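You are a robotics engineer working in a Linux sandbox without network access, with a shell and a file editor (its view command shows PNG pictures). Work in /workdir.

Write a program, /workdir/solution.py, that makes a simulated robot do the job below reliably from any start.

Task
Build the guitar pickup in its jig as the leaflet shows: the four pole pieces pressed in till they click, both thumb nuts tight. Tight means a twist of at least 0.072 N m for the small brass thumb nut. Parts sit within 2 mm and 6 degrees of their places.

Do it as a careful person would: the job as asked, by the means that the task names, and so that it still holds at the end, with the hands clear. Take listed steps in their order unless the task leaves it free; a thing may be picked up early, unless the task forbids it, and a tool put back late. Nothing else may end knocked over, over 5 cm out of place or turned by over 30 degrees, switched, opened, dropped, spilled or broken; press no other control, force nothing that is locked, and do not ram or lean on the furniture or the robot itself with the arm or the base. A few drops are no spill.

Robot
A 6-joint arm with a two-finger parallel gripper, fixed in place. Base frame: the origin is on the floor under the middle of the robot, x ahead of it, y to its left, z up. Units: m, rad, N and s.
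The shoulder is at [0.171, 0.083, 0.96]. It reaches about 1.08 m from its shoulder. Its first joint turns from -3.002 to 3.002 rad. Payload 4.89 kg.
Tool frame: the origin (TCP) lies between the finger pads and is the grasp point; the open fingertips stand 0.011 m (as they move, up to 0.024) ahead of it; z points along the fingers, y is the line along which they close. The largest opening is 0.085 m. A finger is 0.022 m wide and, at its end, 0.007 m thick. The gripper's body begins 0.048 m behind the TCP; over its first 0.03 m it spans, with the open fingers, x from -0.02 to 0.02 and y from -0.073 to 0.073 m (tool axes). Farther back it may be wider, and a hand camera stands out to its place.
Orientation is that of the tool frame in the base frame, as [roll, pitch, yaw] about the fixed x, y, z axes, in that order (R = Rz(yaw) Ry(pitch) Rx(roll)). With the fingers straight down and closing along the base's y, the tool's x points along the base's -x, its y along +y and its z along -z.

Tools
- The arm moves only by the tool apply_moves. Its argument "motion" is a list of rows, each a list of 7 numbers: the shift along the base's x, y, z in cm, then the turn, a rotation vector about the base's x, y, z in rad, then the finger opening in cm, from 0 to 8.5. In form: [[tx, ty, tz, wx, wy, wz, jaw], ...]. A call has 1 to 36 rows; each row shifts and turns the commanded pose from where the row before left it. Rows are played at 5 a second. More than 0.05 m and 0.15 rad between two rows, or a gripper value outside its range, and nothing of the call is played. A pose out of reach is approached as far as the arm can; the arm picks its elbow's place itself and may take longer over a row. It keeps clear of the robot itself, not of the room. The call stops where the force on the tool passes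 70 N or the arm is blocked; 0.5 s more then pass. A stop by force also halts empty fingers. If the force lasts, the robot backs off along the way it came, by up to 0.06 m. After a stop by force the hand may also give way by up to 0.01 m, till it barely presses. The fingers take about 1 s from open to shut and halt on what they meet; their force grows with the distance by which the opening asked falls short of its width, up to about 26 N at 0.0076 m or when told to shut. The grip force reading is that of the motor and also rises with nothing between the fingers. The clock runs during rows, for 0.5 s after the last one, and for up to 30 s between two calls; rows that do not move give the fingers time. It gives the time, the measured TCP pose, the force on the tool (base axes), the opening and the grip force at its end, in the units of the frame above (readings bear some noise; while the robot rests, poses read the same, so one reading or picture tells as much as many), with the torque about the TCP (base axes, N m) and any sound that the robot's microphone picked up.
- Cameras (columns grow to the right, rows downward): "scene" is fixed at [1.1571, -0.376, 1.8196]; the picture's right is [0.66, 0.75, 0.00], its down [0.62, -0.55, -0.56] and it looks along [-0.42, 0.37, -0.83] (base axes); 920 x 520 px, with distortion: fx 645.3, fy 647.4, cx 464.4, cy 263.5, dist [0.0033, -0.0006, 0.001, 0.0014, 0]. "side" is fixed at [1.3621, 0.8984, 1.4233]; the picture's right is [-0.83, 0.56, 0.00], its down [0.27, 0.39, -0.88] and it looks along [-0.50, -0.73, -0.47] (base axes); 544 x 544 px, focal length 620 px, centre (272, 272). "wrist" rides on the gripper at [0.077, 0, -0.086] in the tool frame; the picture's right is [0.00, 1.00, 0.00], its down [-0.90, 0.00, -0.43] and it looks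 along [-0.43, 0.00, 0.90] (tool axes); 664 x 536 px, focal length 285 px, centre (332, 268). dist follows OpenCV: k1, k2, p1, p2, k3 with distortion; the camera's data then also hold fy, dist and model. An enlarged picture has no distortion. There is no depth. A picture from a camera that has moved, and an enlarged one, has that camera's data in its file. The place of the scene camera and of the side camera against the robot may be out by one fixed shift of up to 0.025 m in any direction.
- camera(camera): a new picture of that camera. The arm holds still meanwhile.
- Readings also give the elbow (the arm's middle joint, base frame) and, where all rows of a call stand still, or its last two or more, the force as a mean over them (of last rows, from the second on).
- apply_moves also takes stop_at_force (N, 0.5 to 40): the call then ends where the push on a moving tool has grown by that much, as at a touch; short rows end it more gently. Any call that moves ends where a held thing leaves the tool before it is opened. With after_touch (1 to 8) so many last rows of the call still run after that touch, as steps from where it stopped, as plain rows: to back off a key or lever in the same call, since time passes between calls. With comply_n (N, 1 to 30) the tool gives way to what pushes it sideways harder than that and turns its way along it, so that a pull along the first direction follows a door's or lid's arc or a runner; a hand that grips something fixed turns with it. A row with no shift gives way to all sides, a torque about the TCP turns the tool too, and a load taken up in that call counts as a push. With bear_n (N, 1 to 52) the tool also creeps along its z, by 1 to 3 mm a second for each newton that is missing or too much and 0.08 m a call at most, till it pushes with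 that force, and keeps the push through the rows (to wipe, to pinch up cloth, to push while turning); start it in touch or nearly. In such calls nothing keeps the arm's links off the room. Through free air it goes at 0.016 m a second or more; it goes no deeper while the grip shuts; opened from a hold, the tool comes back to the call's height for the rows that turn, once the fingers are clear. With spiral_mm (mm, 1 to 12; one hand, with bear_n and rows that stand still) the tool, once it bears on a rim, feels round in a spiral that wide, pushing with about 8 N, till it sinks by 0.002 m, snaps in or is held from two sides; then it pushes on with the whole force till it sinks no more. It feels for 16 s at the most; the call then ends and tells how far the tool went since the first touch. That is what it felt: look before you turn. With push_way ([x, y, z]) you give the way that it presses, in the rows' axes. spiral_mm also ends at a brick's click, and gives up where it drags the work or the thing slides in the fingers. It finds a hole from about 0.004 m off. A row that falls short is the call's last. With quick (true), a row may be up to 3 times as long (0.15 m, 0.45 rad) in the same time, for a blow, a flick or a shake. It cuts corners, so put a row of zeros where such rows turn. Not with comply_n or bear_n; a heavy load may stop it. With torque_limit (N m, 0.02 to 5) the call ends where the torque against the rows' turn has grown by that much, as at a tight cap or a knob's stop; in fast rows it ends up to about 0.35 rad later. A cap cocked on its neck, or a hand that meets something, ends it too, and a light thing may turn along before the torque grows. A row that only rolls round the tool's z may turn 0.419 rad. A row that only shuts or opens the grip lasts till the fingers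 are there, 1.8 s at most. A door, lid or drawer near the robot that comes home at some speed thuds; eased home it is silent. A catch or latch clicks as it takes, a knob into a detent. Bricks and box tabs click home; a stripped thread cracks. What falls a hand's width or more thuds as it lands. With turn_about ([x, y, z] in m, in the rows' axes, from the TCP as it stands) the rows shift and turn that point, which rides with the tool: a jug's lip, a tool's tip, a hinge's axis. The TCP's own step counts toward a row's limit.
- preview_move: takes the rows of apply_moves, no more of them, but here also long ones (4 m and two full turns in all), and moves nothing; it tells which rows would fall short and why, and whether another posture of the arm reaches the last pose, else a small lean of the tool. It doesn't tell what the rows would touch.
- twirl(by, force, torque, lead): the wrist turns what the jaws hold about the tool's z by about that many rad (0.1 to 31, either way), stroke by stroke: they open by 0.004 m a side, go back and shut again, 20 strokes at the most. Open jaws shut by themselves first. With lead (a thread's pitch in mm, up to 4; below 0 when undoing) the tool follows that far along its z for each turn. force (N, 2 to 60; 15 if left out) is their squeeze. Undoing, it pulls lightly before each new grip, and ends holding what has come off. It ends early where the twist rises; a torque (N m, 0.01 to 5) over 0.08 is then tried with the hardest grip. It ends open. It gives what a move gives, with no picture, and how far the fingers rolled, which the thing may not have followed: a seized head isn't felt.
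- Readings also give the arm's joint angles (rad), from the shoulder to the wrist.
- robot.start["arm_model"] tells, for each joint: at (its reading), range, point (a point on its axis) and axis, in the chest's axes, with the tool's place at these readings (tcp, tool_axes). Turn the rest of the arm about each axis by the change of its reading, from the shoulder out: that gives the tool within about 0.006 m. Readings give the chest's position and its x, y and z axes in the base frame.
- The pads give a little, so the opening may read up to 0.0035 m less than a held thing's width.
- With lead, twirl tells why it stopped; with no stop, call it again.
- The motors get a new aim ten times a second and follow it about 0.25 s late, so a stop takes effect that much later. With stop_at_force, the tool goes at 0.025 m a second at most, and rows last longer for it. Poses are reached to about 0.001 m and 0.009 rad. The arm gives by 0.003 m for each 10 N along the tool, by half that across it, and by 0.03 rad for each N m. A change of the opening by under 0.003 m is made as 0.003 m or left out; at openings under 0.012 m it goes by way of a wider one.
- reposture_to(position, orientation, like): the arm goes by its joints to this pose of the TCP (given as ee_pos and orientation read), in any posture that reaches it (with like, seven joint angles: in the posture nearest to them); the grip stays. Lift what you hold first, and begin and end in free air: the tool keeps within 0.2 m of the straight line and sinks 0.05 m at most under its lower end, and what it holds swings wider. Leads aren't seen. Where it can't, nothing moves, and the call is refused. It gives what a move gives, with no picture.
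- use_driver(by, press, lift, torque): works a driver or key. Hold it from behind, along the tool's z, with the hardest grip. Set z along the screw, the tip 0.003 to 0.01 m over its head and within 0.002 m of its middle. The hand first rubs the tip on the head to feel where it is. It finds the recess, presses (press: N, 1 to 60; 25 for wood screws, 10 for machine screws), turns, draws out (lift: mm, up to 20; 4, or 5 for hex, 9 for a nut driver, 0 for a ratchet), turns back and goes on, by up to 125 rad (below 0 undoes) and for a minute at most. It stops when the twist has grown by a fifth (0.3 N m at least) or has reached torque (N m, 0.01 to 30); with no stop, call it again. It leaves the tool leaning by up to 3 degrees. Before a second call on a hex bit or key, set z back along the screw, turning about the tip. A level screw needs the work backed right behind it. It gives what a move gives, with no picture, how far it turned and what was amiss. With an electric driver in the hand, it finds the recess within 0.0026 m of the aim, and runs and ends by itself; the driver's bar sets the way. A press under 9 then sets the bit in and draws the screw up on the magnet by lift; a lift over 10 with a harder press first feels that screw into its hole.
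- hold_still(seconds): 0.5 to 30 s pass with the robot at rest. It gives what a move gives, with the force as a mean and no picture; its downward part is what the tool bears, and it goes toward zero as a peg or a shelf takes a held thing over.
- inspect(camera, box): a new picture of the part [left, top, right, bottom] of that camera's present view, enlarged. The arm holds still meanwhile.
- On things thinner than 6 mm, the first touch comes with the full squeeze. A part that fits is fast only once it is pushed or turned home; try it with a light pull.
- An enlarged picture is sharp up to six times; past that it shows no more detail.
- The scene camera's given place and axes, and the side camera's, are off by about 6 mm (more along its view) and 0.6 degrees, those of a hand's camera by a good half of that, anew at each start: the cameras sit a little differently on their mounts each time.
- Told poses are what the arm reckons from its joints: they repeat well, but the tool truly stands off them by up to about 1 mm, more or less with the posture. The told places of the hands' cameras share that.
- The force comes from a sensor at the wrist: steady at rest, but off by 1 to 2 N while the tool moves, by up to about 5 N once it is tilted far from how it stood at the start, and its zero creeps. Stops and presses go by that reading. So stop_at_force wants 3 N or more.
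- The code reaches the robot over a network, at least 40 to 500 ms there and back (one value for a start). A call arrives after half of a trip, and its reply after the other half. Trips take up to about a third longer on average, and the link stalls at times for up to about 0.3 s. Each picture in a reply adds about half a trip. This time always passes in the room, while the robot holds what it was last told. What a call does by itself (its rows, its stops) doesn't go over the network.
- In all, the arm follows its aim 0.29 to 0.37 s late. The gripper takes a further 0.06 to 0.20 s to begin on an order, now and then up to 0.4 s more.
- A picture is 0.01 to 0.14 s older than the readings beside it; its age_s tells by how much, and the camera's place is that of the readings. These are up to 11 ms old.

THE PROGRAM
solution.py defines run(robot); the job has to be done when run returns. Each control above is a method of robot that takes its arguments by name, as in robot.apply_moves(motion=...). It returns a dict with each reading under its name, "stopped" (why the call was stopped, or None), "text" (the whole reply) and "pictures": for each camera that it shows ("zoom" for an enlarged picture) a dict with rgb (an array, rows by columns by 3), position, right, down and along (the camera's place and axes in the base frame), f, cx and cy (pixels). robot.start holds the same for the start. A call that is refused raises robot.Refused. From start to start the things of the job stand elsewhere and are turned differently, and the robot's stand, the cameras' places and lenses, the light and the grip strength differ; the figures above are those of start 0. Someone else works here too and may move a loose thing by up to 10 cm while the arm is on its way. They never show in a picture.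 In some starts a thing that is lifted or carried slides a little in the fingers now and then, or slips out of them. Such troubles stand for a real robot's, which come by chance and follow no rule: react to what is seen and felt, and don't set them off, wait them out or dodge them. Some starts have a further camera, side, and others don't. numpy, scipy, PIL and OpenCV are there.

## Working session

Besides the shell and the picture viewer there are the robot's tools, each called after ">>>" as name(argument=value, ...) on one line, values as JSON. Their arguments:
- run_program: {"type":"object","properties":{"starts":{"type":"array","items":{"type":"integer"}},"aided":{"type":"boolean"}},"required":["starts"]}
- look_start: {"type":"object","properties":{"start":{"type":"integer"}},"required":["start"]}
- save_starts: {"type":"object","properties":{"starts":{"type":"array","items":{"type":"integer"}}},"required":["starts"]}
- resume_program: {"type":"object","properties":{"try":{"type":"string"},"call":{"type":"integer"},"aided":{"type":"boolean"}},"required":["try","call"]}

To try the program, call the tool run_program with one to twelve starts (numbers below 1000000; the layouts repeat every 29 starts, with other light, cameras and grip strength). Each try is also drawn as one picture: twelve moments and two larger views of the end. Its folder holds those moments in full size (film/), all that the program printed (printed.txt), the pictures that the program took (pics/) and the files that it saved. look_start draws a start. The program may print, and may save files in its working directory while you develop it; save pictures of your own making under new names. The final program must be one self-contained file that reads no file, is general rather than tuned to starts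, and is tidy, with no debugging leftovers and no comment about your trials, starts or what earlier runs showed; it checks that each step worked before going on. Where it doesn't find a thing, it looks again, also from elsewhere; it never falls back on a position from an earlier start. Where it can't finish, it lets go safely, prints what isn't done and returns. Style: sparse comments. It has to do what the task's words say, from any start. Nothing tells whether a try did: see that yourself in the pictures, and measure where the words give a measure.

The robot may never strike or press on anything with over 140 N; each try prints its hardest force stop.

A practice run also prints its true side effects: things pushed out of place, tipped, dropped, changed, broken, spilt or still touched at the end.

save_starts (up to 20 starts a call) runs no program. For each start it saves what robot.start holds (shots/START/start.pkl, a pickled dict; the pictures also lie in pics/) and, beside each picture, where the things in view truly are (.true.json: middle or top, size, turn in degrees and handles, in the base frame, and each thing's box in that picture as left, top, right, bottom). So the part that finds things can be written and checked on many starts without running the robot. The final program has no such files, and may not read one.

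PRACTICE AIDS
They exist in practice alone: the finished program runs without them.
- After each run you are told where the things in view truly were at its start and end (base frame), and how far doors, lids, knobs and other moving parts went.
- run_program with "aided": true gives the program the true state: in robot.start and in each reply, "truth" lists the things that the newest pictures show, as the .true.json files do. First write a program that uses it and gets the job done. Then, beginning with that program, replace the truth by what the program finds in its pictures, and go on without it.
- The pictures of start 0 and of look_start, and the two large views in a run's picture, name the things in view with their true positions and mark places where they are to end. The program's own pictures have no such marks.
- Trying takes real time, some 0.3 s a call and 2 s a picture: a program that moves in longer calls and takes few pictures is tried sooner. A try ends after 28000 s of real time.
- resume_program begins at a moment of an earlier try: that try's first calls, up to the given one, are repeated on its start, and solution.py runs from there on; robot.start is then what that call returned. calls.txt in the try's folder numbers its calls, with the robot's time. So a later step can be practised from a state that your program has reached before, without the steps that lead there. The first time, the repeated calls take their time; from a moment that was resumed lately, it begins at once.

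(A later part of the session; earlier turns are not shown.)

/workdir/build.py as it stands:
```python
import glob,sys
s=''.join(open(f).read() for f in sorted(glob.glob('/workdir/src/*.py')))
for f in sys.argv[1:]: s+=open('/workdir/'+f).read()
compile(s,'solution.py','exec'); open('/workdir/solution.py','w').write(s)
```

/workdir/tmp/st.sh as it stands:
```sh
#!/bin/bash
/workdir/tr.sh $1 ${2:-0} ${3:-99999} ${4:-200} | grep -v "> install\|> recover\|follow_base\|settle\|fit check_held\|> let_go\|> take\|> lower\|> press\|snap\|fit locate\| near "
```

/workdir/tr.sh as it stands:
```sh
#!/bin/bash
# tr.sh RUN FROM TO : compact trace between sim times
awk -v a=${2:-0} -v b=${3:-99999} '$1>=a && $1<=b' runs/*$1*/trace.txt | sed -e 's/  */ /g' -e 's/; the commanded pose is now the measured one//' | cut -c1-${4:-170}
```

```bash
cd /workdir && cat src/k_job.py
```

```text
# ---------------------------------------------------------------- the job

STEPS = ([('base', 0)] + [('pole', x) for x in POLE_X] + [(kind, 0) for kind in ('coil', 'fibre', 'cover', 'ring')]
         + [('nut', x) for x in STUD_X])
NUDGES = ((0, 0), (0, 0), (.6, 0), (-.6, 0), (0, .6), (0, -.6), (1.2, 0), (-1.2, 0), (0, 1.2), (0, -1.2))

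# The twists asked for while a nut is run down (the last ones allow for a weak grip), and for a last pull.
TWISTS, LAST_TWIST, PITCH = (.12,) * 5 + (.095,) * 2, .15, .7


def sits(part, seat, height=1.5):
    """Whether a part lies in its place, or no more than that height over it."""
    miss = part.middle - carry(seat, part.shape.middle)
    askew = 0 if part.kind in ROUND else wrap(yaw_of(part.pose) - yaw_of(seat), math.pi)
    return (norm(miss[:2]) < (3.5 if part.kind == 'nut' else 2) and -2 < miss[2] < height and abs(askew) < .1
            and tilt_of(part.pose) < (.2 if part.kind in ROUND else .06))


class Job(Handler):
    def stack_views(self, x=0., width=170):
        return self.close_views(carry(self.jig.pose, (x, 0, 20)), width, yaw_of(self.jig.pose), 46)

    def follow_base(self, views):
        """The base plate has some play in the jig; it is measured by itself or by what hides it."""
        top = ([part for part in self.stack if part.kind in ('base', 'cover', 'ring')] or [self.jig])[-1]
        starts = [top.pose @ pose((0, y, 0), (0, 0, turn)) for y in (0, -1.5, 1.5) for turn in (0, -.03, .03)]
        match = best(fit(top.shape, T, views, FINE + FINE[3:], LEVEL / 4, self.scene.solids(top)) for T in starts)
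        if match.score > .25:
            top.pose = match.pose
        if self.stack:
            self.stack[0].pose = pose((*top.pose[:2, 3], self.stack[0].pose[2, 3]), (0, 0, yaw_of(top.pose)))

    def stud_seat(self, x):
        seat = self.seat_of('nut', x)
        match = fit(SHAPES['stud'], seat, self.stack_views(x, 70), FINE[1:], UPRIGHT / 3)
        return match.pose if match.score > .3 and norm(match.pose[:3, 3] - seat[:3, 3]) < 1.5 else seat

    def next_part(self, kind, seat):
        """The loose part of a kind that lies nearest to the seat, once the lost parts have been looked for."""
        scene = self.scene
        for _ in range(6):
            if self.lost and scene.missing((lost := self.lost.pop()).kind):
                self.search_again(lost.kind, lost.middle)
        for shift in SHIFTS + SHIFTS[:1]:
            parts = [thing for thing in scene.all(kind) if thing.loose]
            if parts:
                return min(parts, key=lambda part: norm(part.middle - seat[:3, 3]))
            self.search_again(kind, shift=shift)
        raise GiveUp(f'the {NAMES[kind]} was not found')

    def clear_seat(self, part, seat):
        """Puts aside the loose things that lie where the part or the fingers have to go."""
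        for thing in [thing for thing in self.scene.things if thing.loose and thing is not part]:
            if (abs(carry(inv(seat), thing.cloud)[:, :2]) < part.shape.hi[:2] + (3, 14)).all(1).any():
                self.take(thing)
                self.set_down()

    def placing(self, seat):
        part = self.part
        return self.can_place(part.kind, self.hold, self.held, seat, self.scene.obstacles(seat[:3, 3], part))

    def fetch(self, part, seat):
        """Takes a part so that it can go into its place, laying it down and turning it over as often as that takes."""
        for _ in range(5):
            self.take(part, seat)
            if self.placing(seat) is not None:
                return
            self.set_down()
        raise Trouble(f'no grip serves to fit the {NAMES[part.kind]}')

    def lower_onto(self, seat):
        """Lowers the held part into its place, feeling about where it stands on the rim."""
        arm, part = self.arm, self.part
        guide = SEATS[part.kind]
        self.travel(shifted(self.placing(seat), UP * (guide.rim + 8)))
        for nudge in NUDGES:
            self.check_held()
            goal = self.placing(seat)
            if goal is None:
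                raise Trouble(f'the {NAMES[part.kind]} sits badly in the fingers')
            goal = shifted(goal, seat[:3, :2] @ nudge)
            hover = shifted(goal, UP * (guide.rim + 2.5))
            arm.settle(hover, carry(self.held, [(x, 0, 0) for x in (part.shape.lo[0], part.shape.hi[0])]), .3)
            arm.feel(shifted(arm.aim, -UP * (guide.rim + 4)), 4 if part.kind in ROUND else 5)
            if arm.tool[2, 3] - goal[2, 3] < guide.slack:
                return
            arm.go(shifted(arm.aim, UP * (hover[2, 3] + 3 - arm.aim[2, 3])), step=6)
        raise Trouble(f'the {NAMES[part.kind]} did not go in')

    def press_home(self, seat):
        """Presses a pole piece till it clicks: in the grip, then with the shut fingertips."""
        arm = self.arm
        for force in (15, 20):
            if not arm.heard('snap'):
                arm.feel(shifted(arm.aim, -12 * UP), force, 1.5)
        self.let_go()
        if not arm.heard('snap'):
            top = hand_pose(carry(seat, (0, 0, SHAPES['pole'].hi[2] + tip_reach(0))), wrap(yaw_of(seat), math.pi))
            self.travel(arm.within_reach(shifted(top, 10 * UP)), 0)
            arm.set_jaw(0)
            arm.feel(shifted(top, -25 * UP), 40, 1.5)
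            arm.go(shifted(top, 12 * UP), step=6)
        if not arm.heard('snap'):
            raise Trouble('the pole piece did not click')

    def screw_down(self, part, seat):
        """Turns a nut until it is tight, centring the hand on the stud now and then."""
        arm, hold = self.arm, HOLDS['nut'][0]
        lowest_grip = hand_pose(carry(seat @ hold.frame, (0, 0, tip_reach(hold.width) - hold.depth)), 1.2)
        height = part.pose[2, 3] - seat[2, 3]
        self.travel(shifted(lowest_grip, 20 * UP), hold.width + 10)
        arm.set_jaw(hold.width + 10)
        for twist in TWISTS:
            arm.settle(shifted(lowest_grip, UP * np.clip(height - 1.5, 0, 3)), [(0, 0, 20)], .4)
            stop = arm.twirl(12, twist, PITCH)
            height -= 12 * PITCH / 2 / math.pi
            if 'torque asked' in stop or 'on nothing' in stop:
                break
        tight = 'torque asked' in stop
        if tight:
            arm.settle(lowest_grip, [(0, 0, 20)], .4)
            arm.twirl(1, LAST_TWIST, PITCH)
        arm.go(shifted(arm.aim, 20 * UP), step=6)
        if not tight:
            self.forget(part)
            raise Trouble('the thumb nut did not come tight')

    def confirm(self, part, seat, x):
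        """Looks whether a part sits in its place; returns the views."""
        views = self.stack_views(x, 100 if part.kind == 'nut' else 170)
        starts = (seat, part.pose, shifted(part.pose, seat[:3, 3] - part.pose[:3, 3]))
        match = best(fit(part.shape, T, views, COARSE + FINE, FREE / 4, self.scene.solids(part)) for T in starts)
        part.pose = tidied(part.kind, match.pose)
        if match.score < .3 or not sits(part, seat):
            self.forget(part)
            raise Trouble(f'the {NAMES[part.kind]} is not in its place')
        return views

    def install(self, kind, x, again):
        seat, views = self.seat_of(kind, x), None
        if kind == 'pole' and not again and not self.scene.missing(kind):
            self.before = self.watch()
        part = self.next_part(kind, seat)
        if kind == 'pole':
            there = self.arm.heard('snap')
        else:
            there = again and sits(part, seat, height=SEATS[kind].slack if kind == 'nut' else 1.5)
        if not there:
            self.clear_seat(part, seat)
            if kind == 'base' or again:
                self.follow_base(self.stack_views(0, 200))
            seat = self.stud_seat(x) if kind == 'nut' else self.seat_of(kind, x)
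            self.fetch(part, seat)
            self.lower_onto(seat)
            if kind == 'pole':
                self.press_home(seat)
            else:
                self.let_go()
        if kind == 'nut':
            self.screw_down(part, seat)
        if kind == 'nut' or kind != 'pole' and not there:
            views = self.confirm(part, seat, x)
        miss = part.middle - carry(seat, part.shape.middle)
        part.pose, part.loose = shifted(seat, (*miss[:2] * (kind != 'pole'), 0)), False
        self.stack.append(part)
        if kind != 'nut':
            self.follow_base(views or self.stack_views())

    def recover(self):
        """Gets the hand empty and clear."""
        arm = self.arm
        if self.part:
            self.part.pose = arm.tool @ self.held
        if self.holds_part():
            arm.go(arm.within_reach(shifted(arm.aim, 14 * UP)), step=4)
            self.check_held()
            return self.set_down()
        if self.part:
            self.forget(self.part)
            self.part = None
        with contextlib.suppress(Trouble):
            arm.go(arm.within_reach(arm.aim @ pose((0, 0, -25))), step=6)

    def persist(self, kind, x):
        """Does a step, beginning it anew after each trouble."""
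        done, self.arm.sounds, self.failures = len(self.stack), [], []
        for attempt in range(10):
            try:
                if attempt:
                    self.recover()
                if attempt in (3, 6):
                    self.check_stock(self.tiles())
                    self.find_missing(SHIFTS[attempt // 3])
                if len(self.stack) == done:
                    self.install(kind, x, attempt > 0)
                return
            except Trouble as trouble:
                print('Trying again:', trouble)
        raise GiveUp(f'the {NAMES[kind]} could not be fitted')

    def withdraw(self):
        try:
            if self.part:
                self.recover()
        except (Trouble, GiveUp):
            self.part = None
            self.arm.set_jaw(self.arm.gap + 8)
        if self.jig:
            self.travel(hand_pose((*self.jig.pose[:2, 3] - (130, 60), self.scene.bench + 200)), Arm.OPEN)


def run(robot):
    job = Job(robot)
    try:
        job.survey()
        for kind, x in STEPS:
            job.persist(kind, x)
        print('The pickup is built.')
    except (Trouble, GiveUp, robot.Refused) as reason:
        print(f'Stopped: {reason}. Not fitted:', ', '.join(NAMES[kind] for kind, _ in STEPS[len(job.stack):]))
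    try:
        job.withdraw()
    except (Trouble, robot.Refused) as reason:
        print('The arm could not withdraw:', reason)
```

```bash
cd /workdir && cat src/j_hand.py src/h_grasp.py
```

```text
# ---------------------------------------------------------------- taking and putting down

class Handler(Looker):
    def advance(self, target, grip, spare):
        """Feels its way toward a part; tells whether the fingers touch. What they meet too early is remembered."""
        arm, scene = self.arm, self.scene
        met = arm.feel(target)
        if met and (target[:3, 3] - arm.tool[:3, 3]) @ grip.way > spare:
            pads = itertools.product((-8, 0, 8), (-grip.wide / 2 - 3, grip.wide / 2 + 3), [tip_reach(grip.wide)])
            scene.bumps = np.vstack([scene.bumps, carry(arm.tool, list(pads))])
            raise Trouble('a finger met something beside the part')
        return met

    def pick(self, part, grip):
        arm, scene = self.arm, self.scene
        rise_over = scene.roof(scene.bench)
        starts = [shifted(grip.tool, -back * grip.way) for back in (38, 50, 65, 80)]
        start = next((T for T in starts if rise_over(hand_points(T, grip.wide, grip.wide)) < -2), starts[-1])
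        self.travel(arm.within_reach(start), grip.wide)
        if abs(arm.gap - grip.wide) > 1:
            arm.set_jaw(grip.wide)
        near = shifted(grip.tool, -grip.stretch * grip.way)
        if part.fallen:
            self.advance(near, grip, 3)
        arm.go(near, step=10)
        view = arm.look(part.middle, 2.2 * part.shape.radius + 30)
        spinning = part.kind in ROUND and nearest_lie(part.kind, part.pose) != QUARTER
        match = fit(part.shape, grip.pose, [view], FINE, UPRIGHT if spinning else STEADY, scene.solids(part))
        if match.score < .25 or norm(match.pose[:3, 3] - grip.pose[:3, 3]) > 2.5:
            self.fail(part, 'the {} has moved')
        target, part.pose = match.pose @ inv(grip.pose) @ grip.tool, match.pose
        beyond = 1.5 * grip.grounded
        if self.advance(shifted(target, beyond * grip.way), grip, grip.spare + beyond):
            arm.go(shifted(arm.aim, -.5 * grip.way))
        arm.set_jaw(0)
        if not max(grip.hold.width - 4, 1.2) < arm.gap < grip.shut + 4:
            arm.set_jaw(grip.wide)
            self.fail(part, 'the fingers missed the {}', grip.hold)
        self.part, self.hold, self.held = part, grip.hold, in_fingers(inv(arm.tool) @ part.pose, grip.hold)
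        part.racked = False
        scene.bumps = scene.bumps[np.linalg.norm(scene.bumps - part.middle, axis=1) > part.shape.radius + 15]
        arm.go(arm.within_reach(shifted(arm.aim, 14 * UP)), step=4)
        self.check_held()

    def holds_part(self):
        return self.part is not None and self.arm.gap > max(self.hold.width - 4, 1.2)

    def check_held(self):
        """Measures how the part sits in the fingers."""
        arm, part = self.arm, self.part
        if not self.holds_part():
            raise Trouble('the part slipped out of the fingers')
        view = arm.look(carry(arm.tool @ self.held, part.shape.middle), 2.4 * part.shape.radius + 25)
        edge_on = part.kind in ROUND or self.hold.half_length > 5 * self.hold.width
        leeway = np.array((3, .3, .1, .002, .002, .002) if edge_on else (3, .5, 1.5, .05, .2, .05))
        match = fit(part.shape, view.tool @ self.held, [view], FINE + (.4, .4), leeway, axes=view.tool[:3, :3])
        if match.score < .55 and not edge_on:
            starts = [turned(shifted(held, (x, 0, 0)), (0, pitch, 0)) for held in (self.held, in_fingers(self.held, self.hold, 1))
                      for x, pitch in itertools.product((0, 4, -4, 8, -8), (0, .15, -.15, .3, -.3))]
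            match = best([match] + [fit(part.shape, view.tool @ T, [view], COARSE + FINE, leeway * (2, 2, 2, 4, 2, 2),
                                        axes=view.tool[:3, :3]) for T in starts])
        held = inv(view.tool) @ match.pose
        drift = held[0, 3] - self.held[0, 3]
        if part.kind in ROUND and drift > .6:
            # To the camera, a slide down the fingers looks like a shift toward it.
            sight = carry(held, part.shape.middle) - arm.mount[:3, 3]
            held = shifted(held, -sight * drift / sight[0])
        self.held, part.pose = held, view.tool @ held

    def let_go(self):
        arm, part = self.arm, self.part
        part.pose, self.part = arm.tool @ self.held, None
        arm.set_jaw(arm.gap + 6)
        arm.go(arm.within_reach(arm.aim @ pose((0, 0, -22))), step=6)

    def ways_to_lie(self):
        """How the held part can be let go on the bench, the right way up first: its pose then, and once it has settled."""
        kind, gap = self.part.kind, self.arm.gap
        for lie in LIES[kind]:
            alike = {lie, -lie} | ({math.pi - lie, lie - math.pi} if kind in REVERSIBLE else set())
            options = []
            for roll, more in itertools.product(alike, set(np.linspace(-1, 1, 23) * TIPS[kind])):
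                T = resting(kind, roll + more)
                tool = T @ inv(self.held)
                sunk = max(.5 - hand_points(tool, gap, gap + 6)[:, 2].min(), 0)
                if tool[2, 2] < -math.cos(1.1) and sunk < (3.5 if kind in ROUND else 14):
                    options.append((15 * abs(more) + sunk, shifted(T, sunk * UP), resting(kind, roll)))
            if options:
                yield min(options, key=lambda option: option[0])[1:]

    def where_to_lay(self):
        """The hand's pose over a free piece of the bench, and the held part's pose once it lies there."""
        arm, scene, part = self.arm, self.scene, self.part
        rise_over = scene.roof(scene.bench, part)
        half_width = part.shape.hi[1]
        room = 36 if part.kind in ROUND else half_width + 16
        for released, settled in self.ways_to_lie():
            spots = scene.free_spots(part.shape.hi[0] - half_width, room, part.middle, part)
            for spot, turn in itertools.product(itertools.islice(spots, 1500), (0, math.pi)):
                spot = spot @ pose(turn=(0, 0, turn))
                tool, laid = spot @ released @ inv(self.held), Thing(part.kind, tidied(part.kind, spot @ settled))
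                if (norm(spot[:2, 3] - part.middle[:2]) > 20 and abs(yaw_and_lean(tool)[0]) < 2.3
                        and all(arm.can_take(T, scene.bench) for T in (tool, shifted(tool, 40 * UP), hand_pose(spot[:3, 3] + 70 * UP)))
                        and rise_over(hand_points(tool, arm.gap, arm.gap + 6)) < .5 and not self.brushes(tool, 30)
                        and (part.kind not in ROUND or tilt_of(laid.pose) < .1 or any(self.tipping_grips(laid, rise_over)))):
                    return tool, laid.pose
        scene.bumps = scene.bumps[:0]
        raise Trouble(f'there is no room to put the {NAMES[part.kind]} down')

    def set_down(self):
        """Lays the held part on the bench, as nearly the right way up as the hand can turn it."""
        arm, scene, part = self.arm, self.scene, self.part
        for within in ((2.5, 4, 15) if part.kind in ROUND else (11, 15, 15)):
            tool, settled = self.where_to_lay()
            self.travel(shifted(tool, 20 * UP))
            arm.feel(shifted(tool, -8 * UP), step=1.5)
            part.pose = arm.tool @ self.held
            if arm.tool[2, 3] - tool[2, 3] < within:
                self.let_go()
                part.pose, part.fallen = settled, True
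                return
            scene.bumps = np.vstack([scene.bumps, part.cloud[::10]])
        raise Trouble(f'the {NAMES[part.kind]} did not come down on the bench')

    def take(self, part, seat=None, depth=0):
        """Picks a part up, after putting aside what lies on it or leaves the fingers no room."""
        scene = self.scene
        if not self.locate(part):
            self.fail(part, 'the {} is no longer where it was')
        grip, in_way = self.grip_or_hindrance(part, seat)
        if in_way and depth < 3:
            self.take(in_way, None, depth + 1)
            self.set_down()
            return self.take(part, seat, depth + 1)
        if grip is None:
            scene.bumps = scene.bumps[:0]
            self.fail(part, 'there is no room to grip the {}')
        self.pick(part, grip)


# ---------------------------------------------------------------- choosing a grip

# A grip on the part at pose. The hand comes along the way, over the last stretch slowly, and may fall short by spare;
# if grounded, it goes on till the fingers touch what lies under them.
Grip = collections.namedtuple('Grip', 'cost tool pose hold shut wide way stretch spare grounded direct')


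def in_fingers(held, hold, most=.13):
    """A part's pose in the tool frame once the pads have centred it and, if it stands nearly so, squared it."""
    frame = held @ hold.frame
    centre = carry(frame, (0, 0, -hold.height / 2))
    square = turn_between(frame[:3, 1], np.array([0, np.sign(frame[1, 1]), 0]))
    if norm(square) < most:
        centre = centre - frame[:3, 0] * centre[0] * frame[0, 0]
        held = turned(held, square, centre)
    return shifted(held, (0, -centre[1], 0))


def placings(held, seat):
    """The two hand poses that put a held part in its place, the handier first."""
    return sorted((seat @ pose(turn=(0, 0, turn)) @ inv(held) for turn in (0, math.pi)),
                  key=lambda T: abs(yaw_and_lean(T)[0] - .3))


def spins(part, period):
    """The poses of a part that look alike."""
    if part.kind in ROUND and nearest_lie(part.kind, part.pose) != QUARTER:
        return [part.pose @ pose(turn=(0, 0, spin)) for spin in np.arange(0, period - .1, math.pi / 12)]
    return [part.pose]


def hand_attitudes(part, awkward):
    """Ways to hold the hand over a part, from square to it to upright: its pose, the hold, that one's frame, the hand's turn."""
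    for T, hold, flip in itertools.product(spins(part, math.pi), HOLDS[part.kind], (0, math.pi)):
        frame = T @ hold.frame @ pose(turn=(0, 0, flip))
        if frame[2, 2] > .6:
            roll, pitch = math.atan2(frame[2, 1], frame[2, 2]), math.asin(frame[2, 0])
            rolls = {round(roll * share / .02) * .02 for share in (0, .25, .5, .75, 1)}
            pitches = {round(pitch * share / .04) * .04 for share in (0, .5, 1)} | ({-.5, -.25, .25, .5} if awkward else set())
            for r, p in itertools.product(rolls, pitches):
                yield T, hold, frame, frame @ pose(turn=(-r, 0, 0)) @ pose(turn=(0, p, 0)) @ DOWN


class Planner:
    def __init__(self, robot):
        self.arm, self.scene = Arm(robot), Scene()
        self.failures = []

    def brushes(self, T, margin, gap=Arm.OPEN):
        """Whether the hand or the wrist comes that near to the clutter."""
        clutter = self.scene.clutter
        joints = np.vstack([self.arm.wrist(T)[1], T[:3, 3] - 160 * T[:3, 2]])
        return headroom(T, clutter, gap, gap, margin) < 0 or cdist(joints, clutter).min(initial=999) < 50 + margin

    def crowding(self, T, gap):
        """A cost for coming near the clutter."""
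        return sum(cost for _, cost in itertools.takewhile(lambda entry: self.brushes(T, entry[0], gap), ((30, 1), (15, 2), (5, 3), (0, 99))))

    def can_place(self, kind, hold, held, seat, points):
        """The hand pose that puts a held part in its place, if there is room for the hand."""
        if abs((held @ hold.frame)[1, 1]) < .995:
            return None
        slack = .2 if kind in ROUND else SEATS[kind].slack - .8
        for tool in placings(held, seat):
            if (tool[2, 2] < -.93 and self.arm.can_take(shifted(tool, UP * (SEATS[kind].rim + 5)), self.scene.bench)
                    and headroom(tool, points, hold.width, hold.width + 6, .2) > -slack):
                return tool
        return None

    def tipping_grips(self, part, rise_over):
        """Grips with a leaning hand, which can then turn a toppled round part by a right angle."""
        lie, bench = nearest_lie(part.kind, part.pose), self.scene.bench
        if (part.kind, lie) not in CORNERS or abs(tilt_of(part.pose) - lie) > .05 or lowest(part.shape, part.pose) > bench + 1.5:
            return
        hold = HOLDS[part.kind][1]
        ends = [end_for_end('pole', part.pose)] if part.kind == 'pole' else []
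        for T in spins(part, 2 * math.pi) + ends:
            tool = (T @ pose(CORNERS[part.kind, lie], (-lie, 0, 0)) @ hand_pose((0, 0, 0), -QUARTER, (TIPPING_LEAN, 0, 0))
                    @ pose((11, 0, -tip_reach(hold.width))))
            wide = hold.width + 8
            if (all(self.arm.can_take(shifted(tool, rise * UP), bench) for rise in (0, 60))
                    and rise_over(hand_points(tool, hold.width, wide)) < 1 and not self.brushes(tool, 30)):
                cost = .25 * abs(yaw_and_lean(tool)[0])
                yield Grip(cost, tool, T, hold, hold.width, wide, -UP, hold.width + 6, 1.5, lie == QUARTER, False)

    def plain_grips(self, part, seat, without, awkward):
        """Grips from above. Those that also serve to put the part in its place cost less."""
        arm, scene = self.arm, self.scene
        points = scene.obstacles(part.middle, part, *without)
        failed = [hold for place, hold in self.failures if norm(place - part.middle) < 8]
        at_seat = scene.obstacles(seat[:3, 3], part, *without) if seat is not None else None
        for T, hold, frame, attitude in hand_attitudes(part, awkward):
            count = hold.half_length // 5 * (hold.half_length >= 10) + 2 * awkward
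            for offset in np.arange(-count, count + 1) * 4.8:
                centre = carry(frame, (offset, 0, -hold.height / 2))
                tool = shifted(attitude, centre - attitude[:3, 3]) @ pose((0, 0, -tip_reach(hold.width)))
                tool = arm.within_reach(tool, about=centre)
                yaw, lean = yaw_and_lean(tool)
                if norm(lean) > .75 or not arm.can_take(tool, scene.bench):
                    continue
                local = inv(tool) @ frame
                along = np.arange(max(-hold.half_length, offset - 10), min(hold.half_length, offset + 10) + .1)
                brims = [carry(local, np.c_[along, 0 * along + side * hold.width / 2, 0 * along])[:, 2] for side in (1, -1)]
                askew = math.acos(min(abs(local[1, 1]), 1))
                shut = hold.width * math.cos(askew) + hold.height * math.sin(askew)
                wanted = np.max(brims) + hold.depth - tip_reach(shut)
                for play, margin, risk in ((3.5, 2.5, 0), (2.8, 1.2, .5), (1.7, .6, 1.2)):
                    wide = min(shut + 2 * play, Arm.OPEN)
                    to_bench = (hand_points(tool, shut, wide)[:, 2].min() - scene.bench) / -tool[2, 2]
                    depth = min(wanted, to_bench - .2, headroom(tool, points, shut, wide, margin) - .5)
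                    bite = min(np.clip(tip_reach(shut) + depth - brim, 0, hold.height).sum() for brim in brims)
                    bite /= min(21, 2 * hold.half_length + 1)
                    if bite < 1.1:
                        continue
                    final = tool @ pose((0, 0, depth))
                    held = in_fingers(inv(final) @ T, hold)
                    direct = seat is not None and self.can_place(part.kind, hold, held, seat, at_seat) is not None
                    cost = (hold.cost + risk + 3 * (1 - bite / hold.height) + 5 * max(2.2 - bite, 0) + .035 * abs(offset)
                            + 5 * askew + 2 * abs(local[2, 0]) + .25 * abs(yaw - .3) + 2 * max(abs(yaw) - 2.3, 0)
                            + self.crowding(final, wide) + 2.5 * (not direct) + 2.5 * failed.count(hold))
                    stretch = tip_reach(shut) + depth - np.min(brims) + 7 + (hold.width / 2 if part.kind in ROUND else 0)
                    yield Grip(cost, final, T, hold, shut, wide, final[:3, 2], stretch, bite - 1.2, depth < wanted - .3, direct)
                    if depth > wanted - .3:
                        break

    def best_grip(self, part, seat, without=()):
        grips = list(self.tipping_grips(part, self.scene.roof(self.scene.bench, part, *without)))
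        for awkward in (False, True):
            if min((grip.cost for grip in grips), default=99) > (7 if awkward else 2.5):
                grips += self.plain_grips(part, seat, without, awkward)
        return min((grip for grip in grips if grip.cost < 99), key=lambda grip: grip.cost, default=None)

    def grip_or_hindrance(self, part, seat):
        """The best grip on a part, and the loose thing, if any, that had better be put aside first."""
        places = [part.middle] + ([] if seat is None else [seat[:3, 3]])
        others = [thing for thing in self.scene.things if thing.loose and thing is not part and not thing.racked
                  and cdist([thing.middle], places).min() < thing.shape.radius + part.shape.radius + 15]
        others = sorted((thing for thing in others if not thing.lies_under(part)), key=lambda thing: cdist(thing.cloud, places).min())
        for thing in filter(part.lies_under, others):
            return None, thing
        grip = self.best_grip(part, seat)
        if others and (grip is None or grip.cost > 7 or seat is not None and part.fallen and not grip.direct):
            for without in [[thing] for thing in others] + [others]:
                freed = self.best_grip(part, seat, without)
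                if freed and (grip is None or freed.cost < grip.cost - 2):
                    return grip, without[0]
        return grip, None
```

```bash
cd /workdir && cat src/i_look.py src/d_arm.py
```

```text
# ---------------------------------------------------------------- getting about and looking

SHIFTS = ((0, 0), (-40, 60), (50, -60), (-50, -110), (40, 110))


class Looker(Planner):
    SURVEY = 1195.

    def __init__(self, robot):
        super().__init__(robot)
        self.part = self.hold = self.held = self.jig = None
        self.stack, self.lost, self.before = [], [], None

    def seat_of(self, kind, x):
        foot = self.stack[0].pose if self.stack else self.jig.pose @ pose((0, 0, JIG_FLOOR))
        return foot @ pose((x, 0, SEATS[kind].height))

    def route(self, start, end):
        """The poses to pass, raised to where the hand and its load clear what lies between them, and their nearness to clutter."""
        arm, scene = self.arm, self.scene
        rise_over = scene.roof(scene.bench + (18 if self.part else 38), self.part)
        outline = hand_points(np.eye(4), min(arm.gap, arm.jaw), max(arm.gap, arm.jaw))
        if self.part:
            outline = np.vstack([outline, carry(self.held, self.part.shape.cloud)])

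        def passed(stops):
            for A, B in zip(stops, stops[1:]):
                change = difference(B, A)
                yield from (between(A, B, share) for share in np.linspace(0, 1, 2 + int(norm(change[:2]) / 8 + norm(change[3:]) * 12)))

        ways = [[start, end]]
        if self.jig:
            hub = [hand_pose((*self.jig.pose[:2, 3] - (55, 20), T[2, 3]), np.clip(yaw_and_lean(T)[0], -2.3, 2.3)) for T in (start, end)]
            ways.append([start, *hub, end])
        tried = []
        for stops in ways:
            level = max(T[2, 3] + rise_over(carry(T, outline)) for T in passed(stops)) + 8
            stops = [arm.within_reach(shifted(T, UP * max(level - T[2, 3], 0))) for T in stops]
            nearness = [self.crowding(T, arm.jaw) for T in passed(stops)]
            tried.append((max(nearness), stops))
            if max(nearness) <= max(nearness[0], nearness[-1], 1):
                break
        return min(tried, key=lambda entry: entry[0])[1]

    def travel(self, target, jaw=None):
        """Goes up, across and down; past clutter it turns over the jig first."""
        arm = self.arm
        before, arm.jaw = arm.jaw, arm.jaw if jaw is None else float(jaw)
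        first, *stops = self.route(arm.aim, target)
        if norm(first[:3, 3] - arm.aim[:3, 3]) > 1:
            jaw, arm.jaw = arm.jaw, before
            arm.go(first, step=15)
        for stop in stops:
            arm.go(stop, jaw=jaw, step=45 if not self.part else 12 if self.part.kind in ROUND else 20)
        if norm(stops[-1][:3, 3] - target[:3, 3]) > 1:
            arm.go(target, step=15)

    def close_views(self, point, width, yaw, rise=80.):
        """Two pictures from close by, with the camera along the yaw where there is room."""
        arm, rise_over, options = self.arm, self.scene.roof(self.scene.bench), []
        for turn, back in itertools.product(wrap(yaw, math.pi / 6) + np.arange(-4, 5) * math.pi / 6, (0, 30, 60)):
            poses = [arm.within_reach(hand_pose(point + rise * UP, turn) @ pose((back, side, 0))) for side in (26, -26)]
            cost = (abs(wrap(turn - yaw, math.pi)) + .1 * abs(turn - .3) + back / 100 + 9 * (abs(turn) > 2.3)
                    + sum(3 * norm(yaw_and_lean(T)[1]) + 2 * self.crowding(T, Arm.OPEN) for T in poses))
            options.append((cost, poses))
        A, B = sorted(min(options, key=lambda option: option[0])[1], key=lambda T: norm(T[:3, 3] - arm.aim[:3, 3]))
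        lift = UP * max(0, *(rise_over(hand_points(between(A, B, k / 4), Arm.OPEN, Arm.OPEN)) + 8 for k in range(5)))
        self.travel(arm.within_reach(shifted(A, lift)), Arm.OPEN)
        if arm.gap < Arm.OPEN - 1:
            arm.set_jaw(Arm.OPEN)
        first = arm.look(point, width)
        arm.go(arm.within_reach(shifted(B, lift)))
        return [first, arm.look(point, width)]

    def high_views(self, stations, width):
        """Pictures from high above; a station is where the hand stands and what it looks at."""
        arm, views = self.arm, []
        for (x, y), point in stations:
            if arm.aim[2, 3] < self.SURVEY - 50:
                self.travel(hand_pose((*self.jig.pose[:2, 3] - (110, 20), self.SURVEY - 120)))
                arm.go(arm.within_reach(shifted(arm.aim, 120 * UP)))
            arm.go(arm.within_reach(hand_pose((x, y, self.SURVEY))), jaw=Arm.OPEN)
            views.append(arm.look(point, width))
        return views

    def tiles(self, shift=(0, 0)):
        x, y, _ = self.jig.pose[:3, 3] + (*shift, 0)
        return self.high_views([((min(x - back, 760), y + side), (x - 35, y + side * .9, self.scene.bench))
                                for back, side in ((110, 190), (190, 60), (100, -70), (180, -200))], 440)

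    def side_views(self, widths):
        """Pictures of the rack and the jig from three sides, from the same places each time."""
        arm, middle, views = self.arm, self.jig.pose[:3, 3] - (55, 0, 0), []
        for yaw, height in ((0, 150), (-1.5, 130), (1.5, 130)):
            self.travel(arm.within_reach(hand_pose(middle + (20, 0, height), yaw)), Arm.OPEN)
            views += [arm.look(middle - 10 * np.array([math.cos(yaw), math.sin(yaw), 0]), width) for width in widths]
        return views

    def watch(self):
        return Snapshot(self.side_views((330, 999)), [Thing(thing.kind, thing.pose) for thing in self.scene.things])

    def work_area(self):
        return self.jig.pose[:2, 3] + (-250, -370), self.jig.pose[:2, 3] + (190, 330)

    def gauge(self, views):
        """Sets the camera's mount and the bench's height from the marks that the views share; returns these."""
        pairs = landmarks(views)
        self.arm.mount = calibrate(pairs)
        for view in views:
            view.remount(self.arm.mount)
        marks, misses = triangulate(pairs, self.arm.mount)
        marks = marks[abs(misses) < .4]
        self.scene.bench = commonest_height(marks, 1.5)
        return marks

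    def find_jig(self):
        scene, views = self.scene, []
        self.arm.go(hand_pose((*self.arm.tool[:2, 3], self.SURVEY)))
        for ahead, width in ((0, 640), (-70, 520), (50, 520)):
            views += self.high_views([((x + ahead, y), (790 + ahead, y, self.SURVEY - 335)) for x, y in
                                      zip(itertools.cycle((690, 730)), np.linspace(-240, 400, 6) + ahead)], width)
            self.gauge(views)
            scene.search(Plan(views[-6:], scene.bench, (580, -330), (1060, 370)), ['jig'])
            if scene.things:
                self.jig = scene.things.pop()
                return views
        raise GiveUp('the jig was not found')

    def survey(self):
        arm, scene = self.arm, self.scene
        views = self.find_jig()
        tiles = self.tiles()
        arm.go(hand_pose((min(self.jig.pose[0, 3] - 55, 740), self.jig.pose[1, 3], self.SURVEY - 35)))
        marks = self.gauge(views + tiles + self.side_views([330]))
        plan = self.take_stock(tiles, self.work_area())
        for shift in SHIFTS[1:]:
            if scene.missing('jig') or scene.missing('rack'):
                self.take_stock(self.tiles(shift), self.work_area())
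        if scene.missing('jig') or scene.missing('rack'):
            raise GiveUp('the jig and the rack were not found')
        self.jig = scene.all('jig')[0]
        scene.things += [Thing('pole', T, racked=True) for T in scene.rack_places()]
        scene.note_clutter(marks)
        scene.note_bare(plan)
        self.touch_bench()
        self.find_missing(SHIFTS[1])

    def touch_bench(self):
        """Pictures can't tell how far along the fingers the camera sits; two like touches of the bench do."""
        arm, scene = self.arm, self.scene
        touches = []
        for spot in scene.free_spots(0, 22, self.jig.pose[:3, 3] - (55, 0, 0)):
            if len(touches) < 5 and all(norm(spot[:2, 3] - touch[:2]) > 15 for touch in touches):
                tips = hand_pose(spot[:3, 3] + tip_reach(0) * UP, .8)
                self.travel(arm.within_reach(shifted(tips, 55 * UP)), 0)
                arm.set_jaw(0)
                met = arm.feel(shifted(tips, -25 * UP), step=4)
                touches.append(arm.tool[:3, 3] - tips[2, 3] * UP)
                alike = [touch[2] for touch in touches if abs(touch[2] - touches[-1][2]) < 1.2]
                if met and len(alike) > 1:
                    scene.raise_by(np.mean(alike))
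                    arm.mount = shifted(arm.mount, -np.mean(alike) * UP)
                    return
        raise GiveUp('the bench was not felt')

    def check_stock(self, views):
        """Counts the loose parts as lost that the views should show and don't."""
        scene = self.scene
        for part in [thing for thing in scene.things if thing.loose and thing.kind != 'pole']:
            shown = [view for view in views if view.sees(part.cloud).mean() > .9]
            if shown and not convincing(part.kind, match_near(part.kind, part.pose, shown, scene.bench, scene.solids(part)), part.fallen):
                self.forget(part)

    def take_stock(self, views, area, but=None):
        """Brings the list of things up to date with the views of an area."""
        plan = Plan(views, self.scene.bench, *area)
        self.check_stock(views)
        self.scene.search(plan, [kind for kind in Scene.COUNTS if kind not in ('pole', but)])
        return plan

    def forget(self, part):
        self.scene.things.remove(part)
        self.lost.append(part)

    def fail(self, part, reason, hold=None):
        """Remembers where a part could not be taken, and has it looked for anew."""
        self.failures.append((part.middle, hold))
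        self.forget(part)
        raise Trouble(reason.format(NAMES[part.kind]))

    def doubt(self, kind, T):
        """How much less a match counts for the failures at its place."""
        middle = carry(T, SHAPES[kind].middle)
        return .12 * sum(norm(middle - place) < 8 for place, _ in self.failures)

    def leads(self, kind, last, shift):
        """Looks for a lost part, around where it was last or over the whole bench. Gives scores with poses to try."""
        scene = self.scene
        if kind == 'pole':
            return list(scene.stray_poles(self.before, self.watch(), *self.work_area()))
        if last is None:
            views, area = self.tiles(shift), self.work_area()
        else:
            point = np.r_[last[:2], scene.bench + 10]
            views = [view for yaw in (.3, .3 + QUARTER) for view in self.close_views(point, 330, yaw, 130)]
            area = point[:2] - 115, point[:2] + 115
        self.take_stock(views, area, kind)
        matches = scene.seek(kind, views, *area) + [match_near(kind, self.seat_of(kind, x), views, scene.bench, scene.solids())
                                                    for x in (STUD_X if kind == 'nut' else [0])]
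        return [(found.score + found.colour / 2 - .15, [found.pose]) for found in matches]

    def search_again(self, kind, last=None, shift=(0, 0)):
        """Follows up the best leads to a lost part from close by."""
        scene, tried = self.scene, []
        leads = [lead for lead in self.leads(kind, last, shift) if lead[0] > (.42 if kind == 'pole' else .3)]
        for _, poses in sorted(leads, key=lambda lead: self.doubt(kind, lead[1][0]) - lead[0]):
            part = Thing(kind, poses[0], fallen=True)
            if len(tried) < 3 and not scene.known(kind, part.pose) and all(norm(part.middle - place) > 8 for place in tried):
                tried.append(part.middle)
                if self.locate(part, poses):
                    scene.things.append(part)
                    return
                self.failures.append((tried[-1], None))

    def find_missing(self, shift):
        for kind in filter(self.scene.missing, ('base', 'coil', 'fibre', 'cover', 'ring', 'nut')):
            self.search_again(kind, shift=shift)

    def locate(self, part, guesses=()):
        """Measures a loose part from close by; tells whether it is there."""
        scene, kind, middle = self.scene, part.kind, part.middle
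        width, others = 2.2 * part.shape.radius + 45, scene.solids(part)
        if part.racked:
            match = fit(part.shape, part.pose, self.close_views(middle, width, QUARTER, 62), FINE, UPRIGHT, others)
            part.pose = match.pose
            return match.score > .3
        if kind == 'pole':
            views = [view for turn in (0, QUARTER) for view in self.close_views(middle, width, yaw_of(part.pose) + turn, 62)]
            matches = [match_pole(guesses or [part.pose], views, scene.bench, others)]
        else:
            views = self.close_views(middle, width, .3 if kind in ROUND else yaw_of(part.pose))
            matches = [match_near(kind, part.pose, views, scene.bench, others)]
            if guesses or matches[0].score < .6 or not convincing(kind, matches[0]):
                reach = part.shape.radius + 15
                matches += scene.seek(kind, views, middle[:2] - reach, middle[:2] + reach, part)
        matches = [found for found in matches if convincing(kind, found, part.fallen) and not scene.known(kind, found.pose, part)]
        if matches:
            part.pose = max(matches, key=lambda found: found.score + found.colour / 2 - min(self.doubt(kind, found.pose), .15)).pose
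        return bool(matches)


# ---------------------------------------------------------------- the arm

class Trouble(Exception):
    """A step did not work out, and may be tried again."""


class GiveUp(Exception):
    """The job can't be finished."""


class Arm:
    """Keeps track of the pose that the robot was told, since its moves are relative to that."""
    OPEN = 85.

    def __init__(self, robot):
        self.robot, self.mount, self.jaw, self.sounds = robot, MOUNT, self.OPEN, []
        self.shoulder = 1000 * np.add(robot.start['chest position'], robot.start['arm_model']['point'][0])
        self.read(robot.start)
        self.resync()

    def wrist(self, T):
        """The first joint's angle, and the places of the wrist's joints from the hand back."""
        last = T[:3, 3] - 242 * T[:3, 2]
        x, y, _ = last - self.shoulder
        azimuth = math.atan2(y, x) - math.asin(min(127 / math.hypot(x, y), 1))
        across = np.array([-math.sin(azimuth), math.cos(azimuth), 0])
        middle = last - 100 * unit(np.cross(T[:3, 2], across))
        return azimuth, np.array([last, middle, middle - 127 * across])

    def spare_reach(self, T):
        return 817 - norm(self.wrist(T)[1][-1] - self.shoulder)

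    def can_take(self, T, bench):
        """Whether the joints allow the pose, with the wrist well above the bench."""
        (azimuth, joints), (yaw, lean) = self.wrist(T), yaw_and_lean(T)
        return (abs(yaw) < 3 and abs(azimuth - yaw) < 2.9 - .4 * norm(lean) and norm(lean) < 1.12
                and joints[:, 2].min() > bench + 95 and norm(joints[-1] - self.shoulder) < 814)

    def within_reach(self, T, spare=5., about=None):
        """The pose, leant outward as far as it takes to reach it."""
        axis = unit(np.cross(T[:3, 3] - self.shoulder, UP))
        for lean in np.arange(0, .7, .01):
            leant = turned(T, lean * axis, about)
            if self.spare_reach(leant) > spare:
                break
        return leant

    def read(self, reply):
        self.reply = reply
        self.tool = pose(np.array(reply['ee_pos']) * 1000, Rotation.from_euler('xyz', reply['orientation']).as_rotvec())
        self.gap = reply['finger_gap'] * 1000
        self.force = np.array(reply['force'], float)
        self.sounds += [line for line in reply.get('text', '').splitlines() if line.startswith('heard')]

    def resync(self):
        joints = self.reply['joint angles']
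        self.aim, self.yaw, self.landings = self.tool, joints[0] - joints[-1], 0

    def rows(self, target, step=45.):
        (yaw0, lean0), (yaw1, lean1) = yaw_and_lean(self.aim), yaw_and_lean(target)
        yaw0, self.yaw = self.yaw + wrap(yaw0 - self.yaw), yaw1
        start, way = self.aim[:3, 3], target[:3, 3] - self.aim[:3, 3]
        count = max(1, math.ceil(norm(way) / step), math.ceil((abs(yaw1 - yaw0) + norm(lean1 - lean0)) / .14))
        rows = []
        for share in np.arange(1, count + 1) / count:
            T = hand_pose(start + way * share, yaw0 + (yaw1 - yaw0) * share, lean0 + (lean1 - lean0) * share)
            change, self.aim = difference(T, self.aim), T
            rows.append([*(change[:3] / 10), *change[3:], self.jaw / 10])
        return rows

    def still(self, count=1):
        return [[0., 0., 0., 0., 0., 0., self.jaw / 10]] * count

    def play(self, rows, **options):
        """Plays the rows; tells whether they ran to their end."""
        for k in range(0, len(rows), 36):
            self.read(self.robot.apply_moves(motion=[[float(v) for v in row] for row in rows[k:k + 36]], **options))
            if self.reply['stopped'] or 'out of reach' in self.reply['text']:
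                self.resync()
                if 'left the tool' in (self.reply['stopped'] or ''):
                    raise Trouble('the part slipped out of the fingers')
                return False
        return True

    def go(self, *targets, jaw=None, step=45.):
        """Moves through free air."""
        self.jaw = self.jaw if jaw is None else float(jaw)
        if not self.play([row for target in targets for row in self.rows(target, step)]):
            raise Trouble('the arm did not get through')
        self.landings += 1
        slip = difference(self.tool, self.aim) / min(self.landings + .5, 6)
        self.aim = turned(shifted(self.aim, slip[:3]), slip[3:])

    def settle(self, target, points, within):
        """The arm lands a little off; it lands anew until the points, given in the tool frame, stand right sideways."""
        self.go(target, step=6)
        for k in range(9):
            miss = carry(target, points) - carry(self.tool, points)
            if np.linalg.norm(miss[:, :2], axis=1).max() < within * (1 + k / 10):
                break
            aside = turned(shifted(target, (3 * math.cos(2.4 * k), 3 * math.sin(2.4 * k), 2)), (0, 0, .02 * (-1) ** k))
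            self.go(aside, aside, target)

    def feel(self, target, force=4., step=2.):
        """Moves slowly; tells whether the hand met something on the way."""
        way, before = unit(target[:3, 3] - self.aim[:3, 3]), self.force
        if not self.play(self.rows(target, step), stop_at_force=force):
            return True
        pressing = (before - self.force) @ way > 1.8
        if pressing and force < 6:
            self.play(self.rows(shifted(self.aim, way * (difference(self.tool, self.aim)[:3] @ way))))
        return pressing

    def set_jaw(self, jaw):
        self.jaw = float(min(jaw, self.OPEN))
        self.play(self.still())

    def heard(self, sound):
        return any(sound in line for line in self.sounds)

    def twirl(self, by, torque, lead):
        """Turns what stands between the jaws; tells why it stopped."""
        self.read(self.robot.twirl(by=by, force=15, torque=torque, lead=lead))
        self.resync()
        self.jaw = self.gap
        return self.reply['stopped'] or ''

    def look(self, point, width):
        """An enlarged picture that is about so wide at the point."""
        q = carry(inv(self.tool @ self.mount), point)
        lens = self.robot.start['pictures']['wrist']
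        size = np.array(lens['rgb'].shape[1::-1])
        half = size / 2 * np.clip(width * lens['f'] / q[2] / size[0], 1 / 6, 1)
        middle = np.clip(lens['f'] * q[:2] / q[2] + (lens['cx'], lens['cy']), half, size - half)
        box = [round(float(v)) for v in np.r_[middle - half, middle + half]]
        picture = self.robot.inspect(camera='wrist', box=box)['pictures']['zoom']
        axes = Rotation.from_matrix(np.array([picture[k] for k in ('right', 'down', 'along')]).T)
        told = pose(np.array(picture['position']) * 1000, axes.as_rotvec()) @ inv(MOUNT)
        apart = difference(self.tool, told)
        return View(picture, turned(shifted(told, apart[:3] / 2), apart[3:] * .3), self.gap, self.mount)
```

```bash
cd /workdir && tmp/st.sh 033_start377 110 400 | head -120
```

```text
 120.3 v19 #### Trying again: dropped
 122.1 v19 > search_again base [3]
 131.0 v23 seek base 12s (732.8 -294.9 876.9 y-2.88 t2.11) s0.52 c0.83 | (732.5 -294.4 886.9 y-2.88 t2.16) s0.56 c0.60 | (753.0 -289.1 886.5 y-2.93 t2.16) s0.54 c0.51
 149.9 v25 seek base 10s (730.9 -294.3 886.9 y-2.88 t2.16) s0.47 c0.59 | (732.3 -294.6 877.0 y-2.87 t2.11) s0.41 c0.68 | (730.9 -288.9 871.7 y0.26 t0.91) s0.39 c0.56
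 149.9 v25 locate 1 base(732.5 -295.2 876.9 y-2.88 t2.11) TRUE [-1.1 0.8 -1.2] t119:120
 172.0 v29 seek base 9s (731.9 -292.7 874.4 y-2.88 t2.23) s0.58 c0.56 | (732.3 -294.7 877.0 y-2.88 t2.11) s0.43 c0.67 | (728.4 -289.6 871.9 y0.26 t0.91) s0.38 c0.55
 172.0 v29 locate 1 base(731.9 -292.7 874.4 y-2.88 t2.23) TRUE [-0.8 -0.7 2.8] t119:127
 172.0 v29 > pick base(731.9 -292.7 874.4 y-2.88 t2.23) Grip(c2.5 [ 727.06 -274.9 894.16] yaw0.26 lean0.66 shut4.9 wide11.9 spare10.8 bench0)
 189.6 v29 feel 0 short -0.15 at [ 723.7 -263.3 909. ] F [-1. 3.5 -0.1] ()
 190.6 v30 fit pick base (731.9 -292.6 874.4 y-2.88 t2.23) d [ 0.03 0.13 -0. 0.09 0.05 0.06] s [0.4]
 193.2 v30 feel 1 short 8.72 at [ 725.4 -269.3 902.9] F [-1.1 3.5 -0.6] ()
 196.6 v30 #### Trying again: the fingers missed the base plate
 198.3 v30 > search_again base [3]
 208.2 v34 seek base 13s (733.3 -297.7 877.1 y-2.88 t2.04) s0.55 c0.83 | (733.6 -297.5 876.9 y-2.88 t2.11) s0.45 c0.82 | (752.3 -293.7 888.2 y-2.88 t2.00) s0.41 c0.49
 227.8 v36 seek base 9s (733.4 -295.3 874.5 y-2.88 t2.23) s0.58 c0.56 | (733.4 -296.8 876.9 y-2.88 t2.11) s0.43 c0.67 | (711.8 -297.2 871.5 y0.26 t0.91) s0.40 c0.51
 227.8 v36 locate 1 base(733.4 -295.3 874.5 y-2.88 t2.23) TRUE [-0.3 -1.1 2.7] t119:127
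 247.4 v40 seek base 9s (733.1 -295.4 874.6 y-2.88 t2.23) s0.57 c0.57 | (733.5 -297.4 877.0 y-2.88 t2.11) s0.45 c0.67 | (713.2 -296.8 871.4 y0.26 t0.91) s0.39 c0.52
 247.4 v40 locate 1 base(733.1 -295.4 874.6 y-2.88 t2.23) TRUE [-0. -1. 2.6] t119:127
 247.4 v40 > pick base(733.1 -295.4 874.6 y-2.88 t2.23) Grip(c5.0 [ 728.27 -277.56 894.33] yaw0.26 lean0.66 shut4.9 wide11.9 spare10.8 bench0)
 265.9 v40 feel 0 short 0.49 at [ 724.8 -266.7 909.8] F [-1.1 4. -0.6] ()
 266.9 v41 fit pick base (733.3 -295.4 874.6 y-2.88 t2.23) d [ 0.16 -0.01 0. 0.11 0.04 -0.27] s [0.41]
 269.6 v41 feel 1 short 8.65 at [ 726.9 -272.8 903. ] F [-1.2 3.9 -0.5] ()
 273.1 v41 #### Trying again: the fingers missed the base plate
 288.9 v45 > search_again base
 300.6 v49 seek base 34s (673.9 -136.2 889.9 y1.57 t3.14) s0.43 c0.01 | (657.3 290.9 876.9 y-1.57 t2.11) s0.37 c0.00 | (657.3 290.9 876.9 y-1.57 t2.11) s0.37 c0.00
 300.6 v49 > search_again base [3]
 339.6 v53 seek base 13s (734.8 -300.8 876.9 y-2.88 t2.11) s0.43 c0.86 | (734.2 -302.7 887.8 y-2.88 t2.00) s0.52 c0.57 | (756.8 -297.1 886.6 y-2.98 t1.99) s0.48 c0.47
 359.1 v55 seek base 9s (733.8 -300.8 877.0 y-2.88 t2.11) s0.40 c0.68 | (733.8 -300.8 877.0 y-2.88 t2.11) s0.40 c0.68 | (713.7 -300.7 872.5 y0.26 t0.91) s0.39 c0.51
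 359.1 v55 locate 1 base(734.1 -302.1 876.9 y-2.88 t2.11) TRUE [ 0.2 1.6 -1.2] t119:120
 380.4 v59 seek base 8s (734.5 -300.7 876.9 y-2.88 t2.11) s0.43 c0.68 | (734.5 -300.7 876.9 y-2.88 t2.11) s0.43 c0.68 | (712.7 -301.1 872.0 y0.26 t0.91) s0.39 c0.51
 380.4 v59 locate 1 base(734.5 -300.7 876.9 y-2.88 t2.11) TRUE [-0.2 0.3 -1.2] t119:120
 380.4 v59 > pick base(734.5 -300.7 876.9 y-2.88 t2.11) Grip(c5.0 [ 730.43 -285.34 898.79] yaw0.26 lean0.54 shut4.9 wide11.9 spare10.8 bench0)
 396.3 v59 feel 0 short 0.31 at [ 728.4 -275.2 915.4] F [-1. 2.8 -0.5] ()
 397.3 v60 fit pick base (734.4 -300.6 876.9 y-2.88 t2.11) d [-0.07 0.12 -0. 0.03 -0.02 0.03] s [0.71]
```

```bash
cd /workdir && python build.py && wc solution.py && tail -20 solution.py && cp -r src v6
```

```text
  1945  12303 100009 solution.py
        except (Trouble, GiveUp):
            self.part = None
            self.arm.set_jaw(self.arm.gap + 8)
        if self.jig:
            self.travel(hand_pose((*self.jig.pose[:2, 3] - (130, 60), self.scene.bench + 200)), Arm.OPEN)


def run(robot):
    job = Job(robot)
    try:
        job.survey()
        for kind, x in STEPS:
            job.persist(kind, x)
        print('The pickup is built.')
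    except (Trouble, GiveUp, robot.Refused) as reason:
        print(f'Stopped: {reason}. Not fitted:', ', '.join(NAMES[kind] for kind, _ in STEPS[len(job.stack):]))
    try:
        job.withdraw()
    except (Trouble, robot.Refused) as reason:
        print('The arm could not withdraw:', reason)
```

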